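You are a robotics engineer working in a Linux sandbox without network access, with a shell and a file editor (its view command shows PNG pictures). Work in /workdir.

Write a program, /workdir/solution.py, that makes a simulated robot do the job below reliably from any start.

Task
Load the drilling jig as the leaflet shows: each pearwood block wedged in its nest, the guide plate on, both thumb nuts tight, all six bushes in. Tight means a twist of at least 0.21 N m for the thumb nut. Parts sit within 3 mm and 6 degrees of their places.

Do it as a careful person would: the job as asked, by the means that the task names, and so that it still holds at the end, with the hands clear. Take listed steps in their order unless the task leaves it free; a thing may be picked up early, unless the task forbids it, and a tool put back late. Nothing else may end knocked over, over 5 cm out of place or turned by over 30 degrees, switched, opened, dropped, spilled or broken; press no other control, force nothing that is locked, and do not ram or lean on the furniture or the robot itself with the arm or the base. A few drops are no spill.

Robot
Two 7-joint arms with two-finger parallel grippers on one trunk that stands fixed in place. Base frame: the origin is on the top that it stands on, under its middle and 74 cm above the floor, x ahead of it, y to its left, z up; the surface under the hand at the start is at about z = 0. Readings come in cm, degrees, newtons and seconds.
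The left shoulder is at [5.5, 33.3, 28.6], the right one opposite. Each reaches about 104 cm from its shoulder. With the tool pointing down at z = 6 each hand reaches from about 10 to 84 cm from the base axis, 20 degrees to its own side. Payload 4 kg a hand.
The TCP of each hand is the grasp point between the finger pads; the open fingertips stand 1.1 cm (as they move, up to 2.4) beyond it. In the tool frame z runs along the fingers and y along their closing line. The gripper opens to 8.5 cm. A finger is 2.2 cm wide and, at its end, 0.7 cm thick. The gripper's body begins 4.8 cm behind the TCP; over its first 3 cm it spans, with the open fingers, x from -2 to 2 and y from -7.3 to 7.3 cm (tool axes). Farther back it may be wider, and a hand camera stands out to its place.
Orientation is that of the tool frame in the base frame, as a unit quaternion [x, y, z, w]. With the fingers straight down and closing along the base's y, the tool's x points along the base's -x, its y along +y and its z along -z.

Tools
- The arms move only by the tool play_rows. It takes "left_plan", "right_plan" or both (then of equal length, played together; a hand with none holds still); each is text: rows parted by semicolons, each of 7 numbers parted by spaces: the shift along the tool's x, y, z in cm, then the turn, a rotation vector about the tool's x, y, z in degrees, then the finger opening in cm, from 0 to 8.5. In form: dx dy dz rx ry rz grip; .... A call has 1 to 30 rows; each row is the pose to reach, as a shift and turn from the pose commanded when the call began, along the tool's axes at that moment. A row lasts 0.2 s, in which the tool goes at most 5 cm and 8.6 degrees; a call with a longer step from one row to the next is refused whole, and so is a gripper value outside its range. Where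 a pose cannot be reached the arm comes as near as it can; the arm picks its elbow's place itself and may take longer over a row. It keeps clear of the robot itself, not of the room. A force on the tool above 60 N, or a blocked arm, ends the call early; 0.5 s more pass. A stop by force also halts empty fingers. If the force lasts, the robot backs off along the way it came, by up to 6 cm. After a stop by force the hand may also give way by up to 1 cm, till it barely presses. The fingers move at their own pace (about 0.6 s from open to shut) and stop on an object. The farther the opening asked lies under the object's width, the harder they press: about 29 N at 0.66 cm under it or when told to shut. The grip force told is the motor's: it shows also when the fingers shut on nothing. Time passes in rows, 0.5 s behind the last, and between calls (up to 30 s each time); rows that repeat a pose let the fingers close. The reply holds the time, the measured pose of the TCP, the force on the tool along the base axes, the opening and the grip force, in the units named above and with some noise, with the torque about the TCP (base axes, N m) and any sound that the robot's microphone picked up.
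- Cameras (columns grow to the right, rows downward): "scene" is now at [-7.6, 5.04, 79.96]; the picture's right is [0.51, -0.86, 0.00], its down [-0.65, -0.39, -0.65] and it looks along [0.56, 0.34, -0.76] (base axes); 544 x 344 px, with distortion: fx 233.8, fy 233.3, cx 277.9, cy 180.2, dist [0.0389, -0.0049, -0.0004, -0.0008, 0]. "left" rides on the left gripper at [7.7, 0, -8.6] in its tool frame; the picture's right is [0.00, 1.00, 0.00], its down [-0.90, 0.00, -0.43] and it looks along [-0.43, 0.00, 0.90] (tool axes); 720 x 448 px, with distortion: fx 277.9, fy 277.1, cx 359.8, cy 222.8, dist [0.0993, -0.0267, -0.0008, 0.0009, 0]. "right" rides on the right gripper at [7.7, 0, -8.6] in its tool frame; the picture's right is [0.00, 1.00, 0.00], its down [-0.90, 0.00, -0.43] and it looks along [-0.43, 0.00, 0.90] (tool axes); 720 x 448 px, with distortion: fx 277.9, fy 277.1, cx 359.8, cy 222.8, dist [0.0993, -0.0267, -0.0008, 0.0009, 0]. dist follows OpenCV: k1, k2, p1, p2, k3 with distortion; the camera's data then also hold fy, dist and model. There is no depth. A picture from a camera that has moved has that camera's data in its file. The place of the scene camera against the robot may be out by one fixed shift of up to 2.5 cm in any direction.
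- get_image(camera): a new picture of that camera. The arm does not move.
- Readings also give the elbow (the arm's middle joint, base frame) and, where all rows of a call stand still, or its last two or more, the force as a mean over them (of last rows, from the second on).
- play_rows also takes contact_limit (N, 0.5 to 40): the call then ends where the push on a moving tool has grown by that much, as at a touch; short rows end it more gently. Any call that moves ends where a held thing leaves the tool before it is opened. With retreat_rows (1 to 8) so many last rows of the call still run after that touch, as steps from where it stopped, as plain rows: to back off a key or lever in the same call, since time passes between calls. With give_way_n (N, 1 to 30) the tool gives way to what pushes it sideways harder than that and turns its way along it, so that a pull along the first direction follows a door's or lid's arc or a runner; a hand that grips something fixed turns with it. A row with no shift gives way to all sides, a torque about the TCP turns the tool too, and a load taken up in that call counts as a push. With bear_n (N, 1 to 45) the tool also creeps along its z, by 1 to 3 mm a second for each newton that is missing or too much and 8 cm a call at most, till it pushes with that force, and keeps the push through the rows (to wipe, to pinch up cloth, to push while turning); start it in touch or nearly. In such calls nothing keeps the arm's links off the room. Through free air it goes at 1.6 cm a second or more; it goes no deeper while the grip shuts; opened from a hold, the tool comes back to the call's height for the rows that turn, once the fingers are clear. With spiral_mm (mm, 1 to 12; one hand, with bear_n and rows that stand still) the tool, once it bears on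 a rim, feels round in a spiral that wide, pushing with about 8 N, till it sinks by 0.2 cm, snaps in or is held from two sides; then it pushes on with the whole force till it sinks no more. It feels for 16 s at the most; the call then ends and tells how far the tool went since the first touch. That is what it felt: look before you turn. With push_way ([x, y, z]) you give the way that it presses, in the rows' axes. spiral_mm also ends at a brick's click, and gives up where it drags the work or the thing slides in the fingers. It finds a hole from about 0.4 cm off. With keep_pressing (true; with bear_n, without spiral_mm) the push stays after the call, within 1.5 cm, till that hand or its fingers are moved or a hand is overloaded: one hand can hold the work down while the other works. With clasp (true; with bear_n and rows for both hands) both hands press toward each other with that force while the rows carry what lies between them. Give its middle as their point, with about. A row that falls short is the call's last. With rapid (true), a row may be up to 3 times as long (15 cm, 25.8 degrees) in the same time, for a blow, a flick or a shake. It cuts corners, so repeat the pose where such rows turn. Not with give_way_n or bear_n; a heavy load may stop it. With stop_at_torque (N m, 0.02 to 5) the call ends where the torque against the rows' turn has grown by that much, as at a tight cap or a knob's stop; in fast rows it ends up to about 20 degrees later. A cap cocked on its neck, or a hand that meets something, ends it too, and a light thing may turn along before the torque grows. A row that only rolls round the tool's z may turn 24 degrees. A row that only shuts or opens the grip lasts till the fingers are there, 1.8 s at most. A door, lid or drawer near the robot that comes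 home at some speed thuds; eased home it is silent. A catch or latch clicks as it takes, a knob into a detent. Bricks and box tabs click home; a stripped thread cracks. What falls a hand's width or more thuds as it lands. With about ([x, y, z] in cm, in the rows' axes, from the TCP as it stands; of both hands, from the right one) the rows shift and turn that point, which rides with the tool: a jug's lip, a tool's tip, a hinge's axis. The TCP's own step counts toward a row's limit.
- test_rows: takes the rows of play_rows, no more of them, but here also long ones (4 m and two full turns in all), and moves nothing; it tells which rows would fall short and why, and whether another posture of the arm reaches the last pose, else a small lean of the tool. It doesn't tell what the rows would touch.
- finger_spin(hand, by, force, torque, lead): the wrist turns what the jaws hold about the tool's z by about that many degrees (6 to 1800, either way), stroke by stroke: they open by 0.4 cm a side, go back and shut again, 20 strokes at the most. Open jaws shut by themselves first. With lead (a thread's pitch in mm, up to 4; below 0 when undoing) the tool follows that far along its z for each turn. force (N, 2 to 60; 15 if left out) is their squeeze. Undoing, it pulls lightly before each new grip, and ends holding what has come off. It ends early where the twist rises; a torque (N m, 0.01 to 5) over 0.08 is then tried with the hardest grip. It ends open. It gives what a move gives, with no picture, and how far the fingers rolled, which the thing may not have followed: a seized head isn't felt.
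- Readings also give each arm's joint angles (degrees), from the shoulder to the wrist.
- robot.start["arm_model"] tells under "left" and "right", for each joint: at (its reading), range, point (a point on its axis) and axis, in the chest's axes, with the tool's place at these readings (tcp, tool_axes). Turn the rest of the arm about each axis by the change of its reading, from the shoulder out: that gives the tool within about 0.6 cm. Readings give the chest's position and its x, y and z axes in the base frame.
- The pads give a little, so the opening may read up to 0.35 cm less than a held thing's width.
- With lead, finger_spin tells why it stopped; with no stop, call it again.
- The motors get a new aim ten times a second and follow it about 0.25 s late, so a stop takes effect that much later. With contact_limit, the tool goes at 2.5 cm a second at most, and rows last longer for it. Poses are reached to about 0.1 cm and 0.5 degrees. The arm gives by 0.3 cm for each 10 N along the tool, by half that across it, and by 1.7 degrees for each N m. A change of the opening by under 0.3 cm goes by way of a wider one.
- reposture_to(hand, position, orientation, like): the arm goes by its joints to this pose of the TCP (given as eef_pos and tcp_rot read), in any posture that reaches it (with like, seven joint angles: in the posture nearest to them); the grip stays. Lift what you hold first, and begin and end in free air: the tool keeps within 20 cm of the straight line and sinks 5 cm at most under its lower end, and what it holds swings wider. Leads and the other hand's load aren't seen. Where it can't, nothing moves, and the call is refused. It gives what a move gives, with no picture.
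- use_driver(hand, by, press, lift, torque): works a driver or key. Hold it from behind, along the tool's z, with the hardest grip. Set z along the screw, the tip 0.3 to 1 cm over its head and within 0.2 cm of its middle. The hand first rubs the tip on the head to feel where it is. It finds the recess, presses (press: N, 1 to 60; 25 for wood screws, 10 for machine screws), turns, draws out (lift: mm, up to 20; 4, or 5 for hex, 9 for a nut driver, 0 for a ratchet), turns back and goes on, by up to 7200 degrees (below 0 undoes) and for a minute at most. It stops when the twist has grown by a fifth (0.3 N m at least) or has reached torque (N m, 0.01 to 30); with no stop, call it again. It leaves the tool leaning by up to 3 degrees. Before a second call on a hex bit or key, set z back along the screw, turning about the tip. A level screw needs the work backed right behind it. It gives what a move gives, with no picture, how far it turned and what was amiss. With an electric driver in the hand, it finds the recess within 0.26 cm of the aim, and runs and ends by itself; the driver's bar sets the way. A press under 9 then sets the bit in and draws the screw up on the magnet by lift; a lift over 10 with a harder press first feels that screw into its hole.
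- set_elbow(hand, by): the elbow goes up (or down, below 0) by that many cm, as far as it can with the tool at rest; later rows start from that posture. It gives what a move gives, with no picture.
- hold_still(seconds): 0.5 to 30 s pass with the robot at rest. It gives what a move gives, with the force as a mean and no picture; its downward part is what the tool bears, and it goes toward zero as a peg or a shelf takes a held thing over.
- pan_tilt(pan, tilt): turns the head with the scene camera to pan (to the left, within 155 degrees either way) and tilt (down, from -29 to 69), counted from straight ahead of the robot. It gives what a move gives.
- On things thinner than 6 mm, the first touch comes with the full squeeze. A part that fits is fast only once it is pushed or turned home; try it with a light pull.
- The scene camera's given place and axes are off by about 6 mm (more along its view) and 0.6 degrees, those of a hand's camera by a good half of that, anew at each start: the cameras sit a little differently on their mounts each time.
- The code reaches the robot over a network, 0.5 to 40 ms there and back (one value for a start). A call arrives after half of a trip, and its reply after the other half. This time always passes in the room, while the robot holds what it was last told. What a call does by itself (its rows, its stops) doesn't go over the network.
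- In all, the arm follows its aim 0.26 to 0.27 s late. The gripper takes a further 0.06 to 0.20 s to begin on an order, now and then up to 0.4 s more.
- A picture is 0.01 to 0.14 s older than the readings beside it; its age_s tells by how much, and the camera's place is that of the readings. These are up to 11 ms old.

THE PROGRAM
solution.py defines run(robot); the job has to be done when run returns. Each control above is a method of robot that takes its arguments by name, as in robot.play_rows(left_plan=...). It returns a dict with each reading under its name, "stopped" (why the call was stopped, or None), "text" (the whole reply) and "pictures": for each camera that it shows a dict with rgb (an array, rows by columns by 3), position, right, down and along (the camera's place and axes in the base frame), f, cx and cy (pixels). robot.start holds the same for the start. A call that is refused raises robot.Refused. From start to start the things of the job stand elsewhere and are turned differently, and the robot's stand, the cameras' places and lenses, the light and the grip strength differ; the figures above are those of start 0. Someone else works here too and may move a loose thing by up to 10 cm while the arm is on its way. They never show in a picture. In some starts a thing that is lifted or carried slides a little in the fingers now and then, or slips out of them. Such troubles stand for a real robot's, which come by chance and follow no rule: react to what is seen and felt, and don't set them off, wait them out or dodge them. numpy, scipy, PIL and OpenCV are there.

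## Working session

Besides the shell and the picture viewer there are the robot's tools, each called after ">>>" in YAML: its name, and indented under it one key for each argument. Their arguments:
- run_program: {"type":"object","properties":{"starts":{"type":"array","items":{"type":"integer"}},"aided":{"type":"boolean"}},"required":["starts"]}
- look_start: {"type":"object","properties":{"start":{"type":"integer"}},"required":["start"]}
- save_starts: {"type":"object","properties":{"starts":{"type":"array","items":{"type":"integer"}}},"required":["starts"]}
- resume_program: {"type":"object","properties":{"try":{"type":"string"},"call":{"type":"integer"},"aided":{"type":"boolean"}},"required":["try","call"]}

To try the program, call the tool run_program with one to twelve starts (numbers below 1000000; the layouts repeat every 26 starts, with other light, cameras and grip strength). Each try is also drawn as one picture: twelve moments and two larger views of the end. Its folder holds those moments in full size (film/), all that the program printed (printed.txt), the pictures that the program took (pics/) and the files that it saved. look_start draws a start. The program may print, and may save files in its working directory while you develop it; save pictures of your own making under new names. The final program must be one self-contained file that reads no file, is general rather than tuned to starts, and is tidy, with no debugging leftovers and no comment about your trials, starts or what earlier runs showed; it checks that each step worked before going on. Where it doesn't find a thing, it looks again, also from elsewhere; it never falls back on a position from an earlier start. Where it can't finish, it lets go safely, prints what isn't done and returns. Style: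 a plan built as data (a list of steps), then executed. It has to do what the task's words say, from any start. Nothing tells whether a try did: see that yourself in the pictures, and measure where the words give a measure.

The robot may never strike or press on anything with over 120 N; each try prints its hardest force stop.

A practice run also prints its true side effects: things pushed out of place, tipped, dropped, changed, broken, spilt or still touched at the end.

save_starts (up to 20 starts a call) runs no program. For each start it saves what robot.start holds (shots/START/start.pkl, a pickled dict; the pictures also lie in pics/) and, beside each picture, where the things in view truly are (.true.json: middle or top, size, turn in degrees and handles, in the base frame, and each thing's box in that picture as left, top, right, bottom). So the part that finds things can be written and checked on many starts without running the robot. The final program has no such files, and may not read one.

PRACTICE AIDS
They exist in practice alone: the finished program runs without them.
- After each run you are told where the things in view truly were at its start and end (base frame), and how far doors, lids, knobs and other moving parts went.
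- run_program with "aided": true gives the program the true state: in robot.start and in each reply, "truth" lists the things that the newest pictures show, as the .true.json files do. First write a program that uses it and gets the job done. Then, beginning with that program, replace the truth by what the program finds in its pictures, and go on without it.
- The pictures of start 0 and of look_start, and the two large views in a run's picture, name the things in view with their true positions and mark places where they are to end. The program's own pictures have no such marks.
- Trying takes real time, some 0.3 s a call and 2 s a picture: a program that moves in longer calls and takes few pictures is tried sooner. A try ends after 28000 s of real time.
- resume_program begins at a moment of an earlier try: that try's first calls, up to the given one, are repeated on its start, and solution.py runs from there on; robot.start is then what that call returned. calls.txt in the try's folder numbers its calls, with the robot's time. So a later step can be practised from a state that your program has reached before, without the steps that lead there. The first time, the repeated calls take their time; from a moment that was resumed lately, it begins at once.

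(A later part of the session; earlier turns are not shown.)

```bash
cd /workdir; cat src/e_arm.py src/f_bench.py
```

```text
# ---------------------------------------------------------------- the arm

DOWN = np.diag([-1.0, 1.0, -1.0])
UPPER_ARM, FOREARM = 42.1, 31.4
WRIST = 31.0                 # from the TCP back to the wrist's centre
WRIST_RANGE = (25.0, 68.0)   # how far from the shoulder the wrist may be
WRIST_AHEAD = 57.0           # how far ahead it may be, short of the wall
ROLL_RANGE = 140.0           # how far the camera may be turned from facing away from the shoulder


class Mishap(Exception):
    """Something did not go as expected; the step is taken up again from what can be seen."""


class Failure(Exception):
    """A step cannot be done."""


def tool_axes(outward, lean, roll):
    """Fingers down, swung by `lean` toward the bearing `outward`, with the camera `roll` from that bearing."""
    return turn(EZ, outward) @ turn(EY, -lean) @ turn(EZ, roll + 180) @ DOWN


def lean_of(T):
    return np.degrees(np.arccos(np.clip(-T[..., 2, 2], -1, 1)))


def lean_cost(lean):
    return 0.35 * lean / 60 + 0.4 * (lean / 60) ** 4


def wrist_bend(wrist, fingers):
    """The sine of the angle by which the fingers point below the forearm; near zero the wrist may flip over."""
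    span = np.linalg.norm(wrist, axis=1)
    corner = np.arccos(np.clip((FOREARM ** 2 + span ** 2 - UPPER_ARM ** 2) / (2 * FOREARM * span), -1, 1))
    slope = np.arcsin(wrist[:, 2] / span) - corner
    return (fingers[:, :2] * unit(wrist[:, :2])).sum(1) * np.sin(slope) - fingers[:, 2] * np.cos(slope)


def between(A, B, shift=4.5, degrees=8.0):
    """Evenly spaced poses from A (left out) to B."""
    spin = rotvec(A[:3, :3].T @ B[:3, :3])
    n = int(max(np.linalg.norm(B[:3, 3] - A[:3, 3]) / shift, np.linalg.norm(spin) / degrees) + 0.999) or 1
    return [pose(A[:3, :3] @ cv2.Rodrigues(np.radians(spin) * i / n)[0], A[:3, 3] + (B[:3, 3] - A[:3, 3]) * i / n)
            for i in range(1, n + 1)]


class Arm:
    """One arm, moved in absolute poses."""

    def __init__(self, robot, side):
        self.robot, self.side, self.camera = robot, side, Camera()
        self.foot = np.array([*robot.start['arm_model'][side]['point'][0][:2], 0.0])
        self.shoulder = self.foot + robot.start['chest position'][2] * EZ
        self.bias, self.grip, self.shunned = np.zeros(3), 8.5, []
        self.read(robot.start)
        self.bias = View(robot.start['pictures'][side], self.opening, self.camera).tool[:3, 3] - self.T[:3, 3]
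        self.read(robot.start)

    def read(self, reply):
        self.reply = reply
        self.T = pose(Rotation.from_quat(reply[self.side + '_tcp_rot']).as_matrix(),
                      np.array(reply[self.side + '_eef_pos']) + self.bias)
        self.opening, self.joints = reply[self.side + '_opening'], reply[self.side + '_joint angles']

    def call(self, control, **arguments):
        try:
            self.read(getattr(self.robot, control)(**arguments))
        except self.robot.Refused as refusal:
            raise Mishap(f'{control} was refused: {refusal}')
        return self.reply['stopped']

    def comfort(self, poses):
        """For an array of poses: zero where the arm is at ease, less toward its limits and -inf beyond them."""
        x, z, at = poses[:, :3, 0], poses[:, :3, 2], poses[:, :3, 3]
        wrist = at - WRIST * z - self.shoulder
        span = np.linalg.norm(wrist, axis=1)
        facing = x + z * x[:, 2:] / (1.000001 - z[:, 2:])
        roll = wrap(bearing(facing.T) - bearing(wrist.T))
        fine = (span > WRIST_RANGE[0]) & (span < WRIST_RANGE[1]) & (wrist[:, 0] + self.shoulder[0] < WRIST_AHEAD)
        fine &= (np.abs(roll) < ROLL_RANGE) & (np.hypot(*wrist.T[:2]) > 15)
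        for T in self.shunned:
            alike = np.einsum('nij,ij->n', poses[:, :3, :3], T[:3, :3]) > 1 + 2 * np.cos(np.radians(12))
            fine &= ~alike | (np.linalg.norm(at - T[:3, 3], axis=1) > 2.5)
        strain = 0.15 * (roll / ROLL_RANGE) ** 2 + np.clip(0.15 - wrist_bend(wrist, z), 0, 0.3) + lean_cost(lean_of(poses))
        return np.where(fine, -strain, -np.inf)

    def stance(self, outward, reach, z, lean, roll):
        return pose(tool_axes(outward, lean, roll), self.foot + reach * turn(EZ, outward)[:, 0] + z * EZ)

    def polar(self, T):
        """The pose as the arm takes it: the wrist's bearing and distance, height, two tilts and roll."""
        wrist = T[:3, 3] - WRIST * T[:3, 2] - self.foot
        local = turn(EZ, -bearing(wrist)) @ T[:3, :3]
        tilt = swing(-EZ, local[:, 2])
        return np.array([bearing(wrist), np.hypot(*wrist[:2]), T[2, 3], *rotvec(tilt)[:2], bearing(tilt.T @ local[:, 0])])

    def unpolar(self, q):
        R = turn(EZ, q[0]) @ cv2.Rodrigues(np.radians([q[3], q[4], 0]))[0] @ tool_axes(0, 0, q[5])
        at = self.foot + q[1] * turn(EZ, q[0])[:, 0] + WRIST * R[:, 2]
        return pose(R, (at[0], at[1], q[2]))

    def arc(self, A, B):
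        """Poses from A to B (both included) that lead round the arm's foot and keep the wrist unwound."""
        a, b = self.polar(A), self.polar(B)
        n = 2 + int(np.linalg.norm((b - a) / (4, 4, 4, 6, 6, 7)))
        return [self.unpolar(q) for q in np.linspace(a, b, n)]

    def rows(self, poses):
        steps = [inverse(self.T) @ T for T in poses]
        text = '; '.join(' '.join('%.3f' % v for v in (*T[:3, 3], *rotvec(T[:3, :3]), self.grip)) for T in steps)
        return {self.side + '_plan': text}

    def reaches(self, path):
        """Asks the robot whether it can follow the path; if not, its end is shunned from now on."""
        picks = np.unique(np.linspace(0, len(path) - 1, 24).round().astype(int))
        try:
            fine = 'fall short' not in self.robot.test_rows(**self.rows([path[k] for k in picks]))['text']
        except self.robot.Refused:
            fine = False
        if not fine:
            self.shunned.append(path[-1])
        return fine

    def play(self, poses, **options):
        """Plays the poses; returns why the robot stopped early, if it did."""
        todo = list(poses)
        while todo:
            rows = [self.T]
            while todo and len(rows) <= 30:
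                rows += between(rows[-1], todo.pop(0), 4.9, 8.5)
            todo = rows[31:] + todo
            if self.call('play_rows', **self.rows(rows[1:31]), **options):
                return self.reply['stopped']
        return None

    def move(self, T, step=4.5, **options):
        return self.play(between(self.T, T, step), **options)

        self.grip = float(np.clip(opening, 0, 8.5))
        self.play([self.T])

    def settle(self, T, within=0.05, degrees=0.5, tries=5):
        """Trims the pose until the readings agree with T."""
        for _ in range(tries):
            square = apart(T, self.T)[1] < degrees
            if square and np.linalg.norm((T - self.T)[:3, 3] * (1, 1, 0.4)) < within:
                break
            self.move(pose(self.T[:3, :3], T[:3, 3]) if square else T, 1.0)

    def press(self, force, **options):
        """Bears straight down with that force."""
        self.play([self.T] * 4, bear_n=force, push_way=[float(v) for v in -self.T[2, :3]], **options)

    def spin(self, degrees, lead, torque):
        """Turns what the fingers hold; tells whether the twist reached the torque."""
        self.call('finger_spin', hand=self.side, by=degrees, force=20, torque=torque, lead=lead)
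        self.grip = self.opening
        return 'rose to the torque' in self.reply['text']

    def reposture(self, T):
        """Goes to T by the joints, with the elbow up and the wrist unwound."""
        self.call('reposture_to', hand=self.side, position=T[:3, 3].tolist(),
                  orientation=Rotation.from_matrix(T[:3, :3]).as_quat().tolist(),
                  like=[-float(self.polar(T)[0]), 5, 0, 115, 0, 40, 0])

    def look(self):
        view = View(self.robot.get_image(camera=self.side)['pictures'][self.side], self.opening, self.camera)
        self.T = view.tool
        return view


# ---------------------------------------------------------------- what is known of the bench

BENCH_LOW, BENCH_HIGH = np.array([-2.0, -14.0]), np.array([72.0, 110.0])
FLOOR_PLAN = Grid(BENCH_LOW, BENCH_HIGH, 0.1)
TIP_POINTS = [(x, y, z) for y, z, xs in ((0, 0, (-1.1, 0, 1.1)), (0.9, 0, (-1.1, 0, 1.1)), (1.5, -0.55, (-0.8, 0.8)))
              for x in xs]


def disc(cells):
    return cv2.getStructuringElement(cv2.MORPH_ELLIPSE, (2 * cells + 1, 2 * cells + 1))


def height_map(things, grid):
    heights = np.zeros(grid.shape, np.float32)
    pieces = [carry(thing.T, corners) for thing in things for corners in thing.shape.corners]
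    for piece in sorted(pieces, key=lambda piece: piece[:, 2].max()):
        outline = np.rint((piece[:, 1::-1] - grid.low[::-1]) / grid.cell * 16).astype(np.int32)
        cv2.fillConvexPoly(heights, cv2.convexHull(outline), float(piece[:, 2].max()), shift=4)
    return heights


class Terrain:
    """The heights of all that stands on the bench, widened by a row of margins."""
    MARGINS = np.array([0, 0.1, 0.2, 0.3, 0.5, 1.0, 2.0])

    def __init__(self, things, clutter):
        layers = [np.maximum(height_map(things, FLOOR_PLAN), clutter)]
        for step in np.diff(self.MARGINS):
            kernel = np.ones((3, 3)) if len(layers) == 2 else disc(round(step / FLOOR_PLAN.cell))
            layers.append(cv2.dilate(layers[-1], kernel.astype(np.uint8)))
        self.heights = np.dstack(layers)

    def gaps(self, T, points):
        """For each margin, how far the points stand above the terrain."""
        placed = carry(T, points)
        return (placed[:, 2:] - self.heights[FLOOR_PLAN.index(placed)]).min(0)

    def room(self, T, openings, gap):
        """How far the hand could stray sideways on its way straight down to T; below zero if it cannot get there."""
        gaps = np.min([self.gaps(T, hand_skin(round(opening, 1))) for opening in openings], axis=0)
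        return np.r_[-1, self.MARGINS][np.sum(gaps >= gap)]

    def tip_room(self, poses, widths):
        """The same for the fingertips alone, in many poses at once."""
        tips = np.array([(x, side, side * y, z) for x, y, z in TIP_POINTS for side in (-1, 1)])
        local = np.stack(np.broadcast_arrays(tips[:, 0], tips[:, 1] * widths[:, None] / 2 + tips[:, 2],
                                             tips[:, 3] + fingertip(widths)[:, None]), 2)
        placed = local @ poses[:, :3, :3].transpose(0, 2, 1) + poses[:, None, :3, 3]
        gaps = (placed[..., 2:].astype(np.float32) - self.heights[FLOOR_PLAN.index(placed)]).min(1)
        return np.r_[-1, self.MARGINS][np.sum(gaps >= 0.12, axis=1)]

    def safe_height(self, T, points):
        """The height of the tool from which on the points pass over everything, also over a part that has strayed."""
        return T[2, 3] + max(1.6 - self.gaps(T, points)[-1], 5.5 - T[2, 3] - (points @ T[2, :3]).min())

    def above(self, path, points):
        z = max(self.safe_height(T, points) for T in path)
        return [raised(T, max(z - T[2, 3], 0)) for T in path]


class Bench:
    def __init__(self, foot):
        self.foot = Thing('foot', pose(t=foot))
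        self.jig, self.fixtures, self.parts, self.refuted = None, [self.foot], [], []
        self.clutter = np.zeros(FLOOR_PLAN.shape, np.float32)

    def things(self, *but):
        return [thing for thing in self.fixtures + self.parts if thing not in but]

    def loose(self, kind=None):
        return [part for part in self.parts if part.place is None and kind in (None, part.kind)]

    def on_stud(self, part):
        x, y, z = carry(inverse(self.jig.T), part.at)
        return part.kind == 'nut' and np.hypot(x, abs(y) - STUD_Y) < 0.4 and z > SHOULDER_Z

    def terrain(self, *but, also=()):
        return Terrain(self.things(*but) + list(also), self.clutter)

    def best_fits(self, overview, kind, count, z=0.0, turned=90):
        guesses = overview.large_things(kind, count, z, turned)
        for guess in guesses:
            fit(guess, overview.views, self.fixtures, (5, 3, 2), ON_BENCH)
            guess.score *= guess.seen / (guess.seen + len(guess.shape.points))
        return sorted((guess for guess in guesses if guess.score > 0.2), key=lambda guess: -guess.score)

    def find_jig(self, views):
        jig = Overview(views, BENCH_LOW, BENCH_HIGH, []).large_things('jig', 1)[0]
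        if fit(jig, views, (), (8, 6, 4, 3, 2, 1.5, 1.5), ON_BENCH, calibrate=True) < 0.25:
            raise Mishap('the jig is not to be seen')
        self.jig = jig

    def find_fixtures(self, overview):
        for kind, count, turned in (('leaflet', 2, 30), ('nut board', 1, 90), ('slot board', 1, 90)):
            for guess in self.best_fits(overview, kind, 8, turned=turned):
                if count and not np.any(height_map([guess], overview.grid) * height_map(self.fixtures, overview.grid)):
                    self.fixtures.append(guess)
                    count -= 1

    def find_plate(self, overview):
        guesses = [guess for z in (1.7, 0.5) for guess in self.best_fits(overview, 'plate', 2, z)]
        return sorted(guesses, key=lambda guess: -guess.score)[:1]

    def taken(self, at, found):
        """Whether a place lies within something known or behind a leaflet, or has been looked at in vain."""
        for thing in self.things() + found:
            if thing.kind == 'leaflet':
                x, y, _ = carry(inverse(thing.T), at)
                if x > 0 and abs(y) < 21:
                    return True
            elif thing.distance(at[None])[0] < (-0.4 if thing in self.fixtures else 0.3):
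                return True
        return any(np.linalg.norm(at - place) < 1 for place in self.refuted)

    def find_parts(self, kind, spots, views, count):
        """Up to so many new parts of a kind among the spots, best first."""
        found, kept, looks = [], [], 0
        for _, at in spots:
            if looks < 2 * count + 4 and not self.taken(at, found):
                looks += 1
                found += filter(None, [identify(kind, at, views, self.things())])
        for part in sorted(found, key=lambda part: -part.score):
            core = carry(part.T, 0.6 * part.shape.skin)
            if part.score > 0.12 and all(other.distance(core).min() > 0 for other in kept + self.parts):
                kept.append(part)
        return kept[:count]

    def find_clutter(self, overview):
        """Takes whatever else stands on the bench as a height map."""
        grid = overview.grid
        known = cv2.dilate(height_map(self.things(), grid), disc(3)) > 0
        shaded = [thing for thing in self.things() if thing.kind in ('jig', 'plate', 'foot')]
        known |= cv2.dilate(height_map(shaded, grid), disc(15)) > 0
        heights = np.zeros(grid.shape, np.float32)
        for z in (1, 2, 3):
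            solid = ((overview.at(z)[..., 0] > 0.8) & ~known).astype(np.uint8)
            _, patch = cv2.connectedComponents(cv2.morphologyEx(solid, cv2.MORPH_OPEN, disc(3)))
            heights[(patch > 0) & (np.bincount(patch.ravel())[patch] * grid.cell ** 2 > 7)] = z + 1.2
        self.clutter = heights[grid.index(FLOOR_PLAN.points(0))]

    def take_stock(self, views):
        overview = Overview(views, BENCH_LOW, BENCH_HIGH, KIT)
        self.fixtures, self.parts = [self.foot, self.jig], []
        self.find_fixtures(overview)
        self.parts = self.find_plate(overview)
        self.fixtures += [Thing('stand', plate.T) for plate in self.parts if plate.at[2] > 1.2]
        for kind, spots in overview.spots([1.2, 2.0, 2.8], 60).items():
            self.parts += self.find_parts(kind, spots, views, KIT[kind])
        self.find_clutter(overview)

    def free_spots(self, part, count=3):
        """Open places on the bench, within easy reach and not far from the part, each with x pointing away from the arm.

        The part's own place is offered only every other time, so that it does not stay in a bad one."""
        grid = Grid(BENCH_LOW, BENCH_HIGH, 0.5)
        points = grid.points(0)
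        things = self.things(part) if part.tries % 2 else self.things()
        busy = np.maximum(height_map(things, grid), self.clutter[FLOOR_PLAN.index(points)]) > 0
        for place in self.refuted:
            busy[grid.index(place)] = True
        free = ndimage.distance_transform_edt(~busy) * grid.cell
        reach = np.linalg.norm(points - self.foot.at, axis=2)
        merit = np.minimum(free, 7) - 0.05 * np.linalg.norm(points - part.at, axis=2) - 0.05 * np.abs(reach - 42)
        merit[(reach < 29) | (reach > 58) | (points[..., 0] < 10) | (points[..., 0] > 55) | (points[..., 1] < 10)] = -9
        spots = []
        for _ in range(count):
            at = points[np.unravel_index(merit.argmax(), merit.shape)]
            spots.append(pose(turn(EZ, bearing(at - self.foot.at)), at))
            merit[np.linalg.norm(points - at, axis=2) < 10] = -9
        return spots
```

```bash
cd /workdir; cat src/g_grasp.py src/h_hand.py
```

```text
# ---------------------------------------------------------------- choosing a grip

PAD_HALF, PAD_LENGTH = 0.95, 3.5    # the part of a finger's pad that can be counted on
RELEASE = 0.4                       # how far the fingers open to let go


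@dataclass
class Targets:
    """Poses in which a part may be put down, and how the hand may stand there."""
    poses: np.ndarray
    costs: np.ndarray
    lean: float = 62
    gap: float = 0.12
    off_axis: float = np.inf
    across: tuple = (0, 0, 0)    # the direction along which the fingers had best close, as long as that is worth


@dataclass
class Grip:
    held: np.ndarray     # the part's pose in the tool's frame
    width: float
    opening: float       # on the way down to the part
    target: np.ndarray   # where the part is to go


def square_up(part):
    """Spins a round part about its axis so that its x lies level."""
    z = part.T[:3, 2]
    x = unit(np.cross(EZ, z) if abs(z[2]) < 0.998 else np.cross(EY, z))
    part.T = pose(np.c_[x, np.cross(z, x), z], part.at)


def gripping_faces(part):
    """For each direction in which the fingers can close on a part: its width, the points that a pad may meet
    and the length or area that each of them stands for. All in the part's frame."""
    if part.kind in ROUND:
        _, _, z, radius, half = part.shape.rods[0]
        line = np.outer(z + half * np.arange(-0.95, 1, 0.1), EZ)
        return [(turn(EZ, yaw)[:, 0], 2 * radius, line, half / 10) for yaw in range(0, 180, 15)]
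    middle, half = part.shape.boxes[0].reshape(2, 3)
    faces = []
    for k in {'block': (0, 1, 2), 'wedge': (0, 1), 'plate': (0,)}[part.kind]:
        steps = [[0] if n == k else np.arange(0.06 - min(h, 4), min(h, 4), 0.125) for n, h in enumerate(half)]
        faces.append((np.eye(3)[k], 2 * half[k], middle + np.stack(np.meshgrid(*steps), -1).reshape(-1, 3), 0.125 ** 2))
    return faces


def hand_poses(part):
    """The poses in which the hand can hold a part as it lies, their merits and the widths between the pads."""
    R_part, poses, merits, widths = part.T[:3, :3], [], [], []
    for axis, width, contact, share in gripping_faces(part):
        closing = R_part @ axis
        if abs(closing[2]) > (0.15 if part.kind in ROUND else 0.4):
            continue
        down = unit(closing * closing[2] - EZ)
        own = R_part @ (EZ if axis[2] == 0 else EX)
        aligned = wrap(np.degrees(np.arctan2(np.cross(down, own) @ closing, down @ own)), 10)
        for sign, tilt in itertools.product((1, -1), aligned + np.arange(-60, 61, 10)):
            z = turn(closing, tilt) @ down
            R = np.c_[np.cross(sign * closing, z), sign * closing, z]
            across, _, along = (contact @ R_part.T @ R).T
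            offset, depth = (a.reshape(-1, 1) for a in np.meshgrid(np.arange(-1.8, 1.81, 0.3),
                                                                   along.min() + np.arange(0.5, 3, 0.15)))
            covered = (np.abs(across - offset) < PAD_HALF) & (along < depth - 0.1) & (along > depth - PAD_LENGTH)
            count = covered.sum(1)
            hold = count * share / 1.1 if part.kind in ROUND else np.sqrt(count * share) / 1.4
            centre = covered @ np.c_[across, along] / np.maximum(count, 1)[:, None]
            overhang = np.abs(centre @ (R[:, ::2].T @ np.cross(closing, EZ)))
            merit = (np.minimum(hold, 1) - 0.2 * np.abs(centre[:, 0] - offset[:, 0]) - 0.02 * (depth[:, 0] - along.min())
                     - (0.3 if part.kind == 'plate' else 0.05) * overhang)
            keep = hold > 0.45
            hands = np.tile(pose(R), (keep.sum(), 1, 1))
            hands[:, :3, 3] = part.at + offset[keep] * R[:, 0] + (depth[keep] - fingertip(width)) * z
            poses.append(hands), merits.append(merit[keep]), widths.append(np.full(keep.sum(), width))
    if not poses:
        return np.zeros((0, 4, 4)), np.zeros(0), np.zeros(0)
    return np.concatenate(poses), np.concatenate(merits), np.concatenate(widths)


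def tightness(room):
    """What it costs when the fingers have only so much room."""
    return np.where(room < 0, np.inf, np.interp(room, (0, 0.1, 0.2, 0.3, 0.5), (1.0, 0.55, 0.25, 0.12, 0)))


def way_in(terrain, hand, width):
    """The opening with which the hand best comes down round a part, and the room that it then has on either side."""
    best = (-1, width)
    for slack in (0.6, 0.35, 0.2):
        if slack > best[0]:
            best = max(best, (min(slack, terrain.room(hand, [width + 2 * slack], 0.12)), width + 2 * slack))
    return min(best[0], terrain.room(hand, [width], 0.12)), best[1]


def best_target(arm, terrain, held, width, targets, beat=-np.inf):
    """The target that suits the hand best with the part held so: its merit (at most zero) and its pose."""
    hands = targets.poses @ inverse(held)
    fine = (lean_of(hands) < targets.lean) & (np.abs(hands[:, 2, 1]) < 0.1) & (abs(held[0, 3]) < targets.off_axis)
    hands, poses, best = hands[fine], targets.poses[fine], None
    merits = arm.comfort(hands) - targets.costs[fine]
    merits += np.abs(hands[:, :3, 1] @ targets.across) - np.linalg.norm(targets.across)
    for k in np.argsort(-merits):
        if merits[k] <= beat:
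            break
        merit = merits[k] - 0.5 * tightness(terrain.room(hands[k], [width, width + RELEASE / 2], targets.gap))
        if merit > beat:
            beat, best = merit + 0.02, poses[k]
    return beat, best


def choose_grip(arm, terrain, part, targets, least_room):
    """The best way to take a part from where it lies to one of the targets, or None."""
    if part.kind in ROUND:
        square_up(part)
    hands, merits, widths = hand_poses(part)
    merits = merits + arm.comfort(hands)
    ups = np.unique(targets.poses[:, 2, :3].round(3), axis=0) @ part.T[:3, :3].T
    lean = np.degrees(np.arccos(np.clip(-hands[:, :3, 2] @ ups.T, -1, 1)))
    lean = np.where(np.abs(hands[:, :3, 1] @ ups.T) < 0.1, lean, 180).min(1, initial=180)
    keep = np.isfinite(merits) & (lean < targets.lean)
    hands, merits, widths, lean = hands[keep], merits[keep], widths[keep], lean[keep]
    room = terrain.tip_room(hands, widths)
    bounds = np.where(room >= least_room, merits - lean_cost(lean) - tightness(room), -np.inf)
    beat, best, outcomes = -np.inf, None, {}
    for k in np.argsort(-bounds):
        if bounds[k] <= beat + 0.04:
            break
        held = inverse(hands[k]) @ part.T
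        key = ((held[:3, 2:] if part.kind in ROUND else held).round(2) + 0.0).tobytes()
        if merits[k] + outcomes.get(key, 0) <= beat:
            continue
        room, opening = way_in(terrain, hands[k], widths[k])
        merit = merits[k] - tightness(room)
        if room >= least_room and merit + outcomes.get(key, 0) > beat:
            outcomes[key], target = best_target(arm, terrain, held, widths[k], targets, beat - merit)
            if target is not None:
                beat, best = merit + outcomes[key], Grip(held, widths[k], opening, target)
    return best


def resting_targets(part, spots, ups):
    """The part set on the bench with one of these directions up; where the fingers are in the way, just above it.

    A part on its side is best laid across the arm's way, because from there it can always be stood up."""
    poses, costs = [], []
    for up in ups:
        R = swing(up, EZ)
        z = part.shape.depth(R)
        stands = part.kind != 'block' and up[2] > 0.9
        for (n, spot), yaw, fall in itertools.product(enumerate(spots), range(0, 360, 30), [0] if stands else [0, 0.3, 0.6]):
            T = pose(turn(EZ, yaw) @ R, (z + fall) * EZ)
            poses.append(spot @ T)
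            costs.append(0.05 * n + 0.6 * fall + 1.5 * max(abs(T[0, 2]) - 0.4, 0) * (part.kind != 'block'))
    return Targets(np.array(poses), np.array(costs))


# ---------------------------------------------------------------- looking, gripping and carrying

# Poses from which the hand's camera covers the bench: the TCP's bearing and distance from the arm's foot,
# its height, the hand's lean and its roll.
SURVEY = (
    (84, 62, 19, 18, 0), (66, 62, 17, 18, 0), (50, 60, 19, 18, 0), (40, 44, 18, 15, 0), (62, 42, 17, 12, 0),
    (85, 42, 17, 12, 0), (95, 22, 17, -10, 0), (65, 24, 17, 0, 0), (38, 26, 17, 5, 0), (12, 26, 17, 5, 0),
    (-16, 26, 17, 5, 0), (-45, 22, 17, -8, 0), (-55, 18, 17, -20, -80), (-10, 18, 17, -20, -80), (35, 18, 17, -20, -80),
    (70, 18, 17, -20, 80), (20, 18, 17, -20, 80), (-35, 18, 17, -20, 80), (-35, 38, 17, 15, 0), (-18, 46, 19, 22, 0),
    (0, 40, 18, 15, 0), (20, 42, 18, 15, 0),
)
SEEN = 0.25     # the score from which on a part counts as seen
HOVER = 1.5     # how far above its way in a part is held for a last look


@dataclass(eq=False)
class Viewpoint:
    T: np.ndarray
    side: np.ndarray     # from the place toward the camera
    merit: float


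class Hand:
    """The arm at work on the bench."""

    def __init__(self, robot):
        self.arm = Arm(robot, 'left')
        self.bench = Bench(self.arm.foot)
        self.load = self.grip = None

    def body(self, opening):
        """The points of the hand and of what it holds."""
        skins = [hand_skin(round(opening, 1)), hand_skin(round(self.arm.opening, 1))]
        return np.vstack(skins + ([carry(self.grip.held, self.load.shape.skin)] if self.load else []))

    def route(self, A, B, terrain, body):
        """A way from above A to above B that passes over everything."""
        return terrain.above(self.arm.arc(A, B), body)

    def go(self, path, **options):
        stop = self.arm.play(path, **options)
        self.check_hold()
        distance, turned = apart(self.arm.T, path[-1])
        if stop or distance > 0.7 or turned > 3:
            self.arm.shunned.append(path[-1])
            raise Mishap(stop or 'the arm fell short')

    def travel(self, T, opening=None):
        """Goes straight up, across and straight down to T."""
        arm = self.arm
        path = self.route(arm.T, T, self.bench.terrain(self.load), self.body(opening or arm.opening))
        if path[0][2, 3] > arm.T[2, 3] + 0.3:
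            self.go(between(arm.T, path[0], 2.5))
        arm.grip = opening or arm.grip
        self.go(path[1:])
        if path[-1][2, 3] > T[2, 3] + 0.05:
            self.go(between(arm.T, T, 0.5), contact_limit=8)

    def rise(self):
        terrain = self.bench.terrain(self.load)
        lift = terrain.safe_height(self.arm.T, self.body(self.arm.opening)) - self.arm.T[2, 3]
        if lift > 0:
            self.arm.move(raised(self.arm.T, lift), 1.5)

    def relax(self):
        """Lifts the hand clear, unwinds its wrist and lets the elbow rise."""
        arm = self.arm
        self.rise()
        if abs(arm.joints[6]) > 120 or abs(arm.polar(arm.T)[5]) > ROLL_RANGE:
            turns = [arm.T @ pose(turn(EZ, -roll)) for roll in np.linspace(0, arm.joints[6], 22)]
            arm.play(self.bench.terrain().above(turns, self.body(arm.opening)))
        if abs(arm.joints[4]) > 70 or arm.joints[5] < 5:
            rest = arm.stance(60, 40, 27, 20, 0)
            arm.move(raised(arm.T, max(18 - arm.T[2, 3], 0)))
            arm.play(self.route(arm.T, rest, self.bench.terrain(), self.body(arm.opening)))
            if abs(arm.joints[4]) > 45 or arm.joints[5] < 5:
                arm.reposture(rest)
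        if abs(arm.joints[2]) > 30:
            arm.call('set_elbow', hand=arm.side, by=25)

    # -- looking

    def survey_views(self):
        arm, views = self.arm, []
        for stance in SURVEY:
            self.travel(self.bench.terrain().above([arm.stance(*stance)], hand_skin(8.5))[0], 8.5)
            views.append(arm.look())
        return views

    def viewpoints(self, at, distance, terrain, others, twist):
        """Poses round a place from which the camera sees it."""
        outward, found = bearing(at - self.arm.foot), []
        probes = at + np.array([(0.8, 0, 0.3), (-0.8, 0, 0.3), (0, 0.8, 0.3), (0, -0.8, 0.3), (0, 0, 0.8)])
        near = [thing for thing in others if thing.distance(at[None])[0] < 12]
        for roll in np.arange(-130, 131, 20) + twist:
            turns = [tool_axes(outward, lean, roll) for lean in (0, 8, -8, 16, -16, -24, -32, -40)]
            poses = np.array([pose(R, at - distance * R[:, 2]) for R in turns])
            for T in poses[np.isfinite(self.arm.comfort(poses))][:1]:
                lift = max(terrain.safe_height(T, hand_skin(8.5)) - T[2, 3], 0)
                eye = carry(raised(T, lift), MOUNT[:3, 3])
                hidden = np.mean(sum(thing.hides(probes, eye, 0) for thing in near) > 0)
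                merit = self.arm.comfort(raised(T, lift)[None])[0] - 0.06 * lift - hidden
                found.append(Viewpoint(raised(T, lift), unit(eye - at), merit))
        return [point for point in found if np.isfinite(point.merit)]

    def look_at(self, at, count=2, distance=6.5, but=None, twist=0):
        """Pictures of a place from as many sides."""
        def worth(group):
            spread = min((angle(a.side, b.side) for a, b in itertools.combinations(used + list(group), 2)), default=0)
            return np.mean([point.merit for point in group]) + min(spread, 50) / 60
        arm, terrain, used, views = self.arm, self.bench.terrain(), [], []
        options = self.viewpoints(at, distance, terrain, self.bench.things(but), twist)
        end = -1 if arm.polar(arm.T)[5] > 0 else 0
        while options and len(views) < count:
            point = max(itertools.combinations(options, min(count - len(views), len(options))), key=worth)[end]
            options.remove(point)
            if arm.reaches(self.route(arm.T, point.T, terrain, self.body(8.5))):
                self.travel(point.T, 8.5)
                used.append(point)
                views.append(arm.look())
        if len(views) < 2:
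            raise Mishap('a place cannot be seen from two sides')
        return views

    def inspect(self, part):
        """Takes a close look at a loose part and corrects its pose; returns the pictures, or none if it is not there."""
        others, twist = self.bench.things(part), (0, 7, -7)[part.tries % 3]
        if part.kind == 'plate':
            views = [view for y in (-8, 8) for view in self.look_at(carry(part.T, y * EY), 2, 8, part, twist)]
            seen = Thing('plate', part.T)
            fit(seen, views, others, (8, 5, 3, 2, 1.5, 1.5))
        else:
            views = self.look_at(part.at, 2, but=part, twist=twist)
            seen = identify(part.kind, part.at, views, others, thorough=True)
            if seen is None or seen.score < 1.6 * SEEN or np.linalg.norm(seen.at - part.at) > 0.8:
                at = seen.at if seen and seen.score > 0.6 * SEEN else part.at
                views += self.look_at(at, 3, but=part, twist=twist + 10)
                seen = identify(part.kind, at, views, others, thorough=True)
        if seen is None or seen.score < SEEN:
            return []
        part.T, part.score = seen.T, seen.score
        return views

    def search(self, kind, near):
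        """Looks for a part that is missing: round the place where it was last, and then all over the bench."""
        bench = self.bench
        for whole in ([True] if near is None else [False, True]):
            if whole:
                views, low, high = self.survey_views(), BENCH_LOW, BENCH_HIGH
            else:
                span = 28 if kind == 'plate' else 15
                views, low, high = self.look_at(near * (1, 1, 0), 5, 15), near - span, near + span
            overview = Overview(views, low, high, [kind] if kind in KIT else [])
            if kind == 'plate':
                guesses = bench.find_plate(overview)
            else:
                guesses = bench.find_parts(kind, overview.spots(np.arange(1.2, 8.5, 0.8), 40)[kind], views, 4)
            for guess in guesses:
                if self.inspect(guess) and all(part.distance(guess.at[None])[0] > 0 for part in bench.parts):
                    bench.parts.append(guess)
                    return guess
                bench.refuted.append(guess.at)
        bench.refuted = bench.refuted[2:]
        raise Mishap(f'a {kind} is nowhere to be seen')

    def replace(self, part):
        """Drops a part that is not where it was thought to be from what is known, and looks for it."""
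        self.bench.parts.remove(part)
        found = self.search(part.kind, part.at)
        found.tries = part.tries + 1
        return found

    # -- gripping

    def holding(self):
        return -0.5 < self.arm.opening - self.grip.width < 0.3

    def check_hold(self):
        if self.load:
            self.load.T = self.arm.T @ self.grip.held
            if not self.holding():
                raise Mishap(f'the {self.load.kind} is not between the fingers as it should be')

    def plan_grip(self, part, targets, least_room, terrain):
        """The best grip that the arm can really reach, on the way from the part to one of the targets."""
        for _ in range(6):
            grip = choose_grip(self.arm, terrain, part, targets, least_room)
            if grip is None:
                break
            body = hand_skin(round(grip.opening, 1))
            pick, put = part.T @ inverse(grip.held), grip.target @ inverse(grip.held)
            there = self.route(self.arm.T, pick, terrain, body) + [pick]
            if self.arm.reaches(there) and self.arm.reaches(there + self.route(pick, put, terrain, body) + [put]):
                return grip
        return None

    def pick_up(self, part, grip, views):
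        arm, others = self.arm, in_the_way(part.at, views, self.bench.things(part))
        pick = part.T @ inverse(grip.held)
        clear = part.skin()[:, 2].max() - carry(pick, hand_skin(round(grip.opening, 1)))[:, 2].min()
        self.travel(raised(pick, clear + 2), grip.opening)
        view, seen = arm.look(), Thing(part.kind, part.T)
        fit(seen, views + [view], others, (2, 1.5))
        alone = Thing(part.kind, seen.T)
        if fit(alone, [view], others, (2,), FIXED) < 0.6 * SEEN and alone.seen > 25:
            raise Mishap(f'the {part.kind} has moved')
        part.T = shifted(part.T, (seen.at - part.at) * (1, 1, 0))
        pick = part.T @ inverse(grip.held)
        arm.settle(raised(pick, clear + 0.4), 0.08)
        self.go(between(arm.T, pick, 0.3), contact_limit=4)
        arm.settle(pick)
        grip.held = shifted(grip.held, (inverse(arm.T) @ part.T - grip.held)[:3, 3] * (1, 0, 1))
        arm.set_grip(0)
        self.load, self.grip = part, grip
        self.check_hold()
        screwed = self.bench.on_stud(part)
        if screwed:
            self.unscrew()
        stuck = arm.move(raised(arm.T, 2.5), 0.5, contact_limit=10)
        self.check_hold()
        if stuck:
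            arm.move(pick, 0.3, contact_limit=4)
            self.let_go(grip.opening - grip.width)
            raise Mishap(f'the {part.kind} does not come free')
        if screwed:
            self.relax()

    def unscrew(self):
        """Runs the nut between the fingers off its stud."""
        arm, self.load.tight = self.arm, False
        for _ in range(5):
            arm.spin(-1080, -NUT_LEAD, 1)
            if self.holding():
                arm.set_grip(0)
                return
        self.load = None
        raise Mishap('the nut does not come off its stud')

    def look_at_load(self):
        """Finds how the part lies between the fingers."""
        self.grip.held = held_pose(self.load.kind, self.grip.held, self.arm.look())
        self.check_hold()

    def hold_over(self, target, height):
        """Brings the part to that height over the target; returns the hand's pose at the target itself."""
        self.travel(raised(target @ inverse(self.grip.held), height + HOVER))
        self.look_at_load()
        return target @ inverse(self.grip.held)

    def let_go(self, by=RELEASE):
        self.load.T = self.arm.T @ self.grip.held
        self.load = None
        self.arm.set_grip(self.arm.opening + by)
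        self.arm.move(raised(self.arm.T, 2), 0.5)
        self.rise()

    def set_down(self, target):
        hand = self.hold_over(target, 0)
        self.arm.settle(raised(hand, 0.6), 0.15)
        self.arm.move(raised(hand, -0.15), 0.15, contact_limit=2.5)
        self.check_hold()
        if self.arm.T[2, 3] > hand[2, 3] + 1:
            self.bench.refuted.append(target[:3, 3])
            raise Mishap('something is in the way on the bench')
        self.let_go(1.0)

    def put_aside(self):
        """Sets what the hand holds on a free place, the right way up if that can be done."""
        part, terrain = self.load, self.bench.terrain(self.load)
        self.relax()
        self.look_at_load()
        spots = self.bench.free_spots(part)
        for ups in ([EZ], RESTS[part.kind]):
            _, target = best_target(self.arm, terrain, self.grip.held, self.grip.width, resting_targets(part, spots, ups))
            if target is not None:
                return self.set_down(target)
        depth = part.shape.depth(part.T[:3, :3])
        return self.set_down(pose(part.T[:3, :3], carry(spots[0], depth * EZ)))
```

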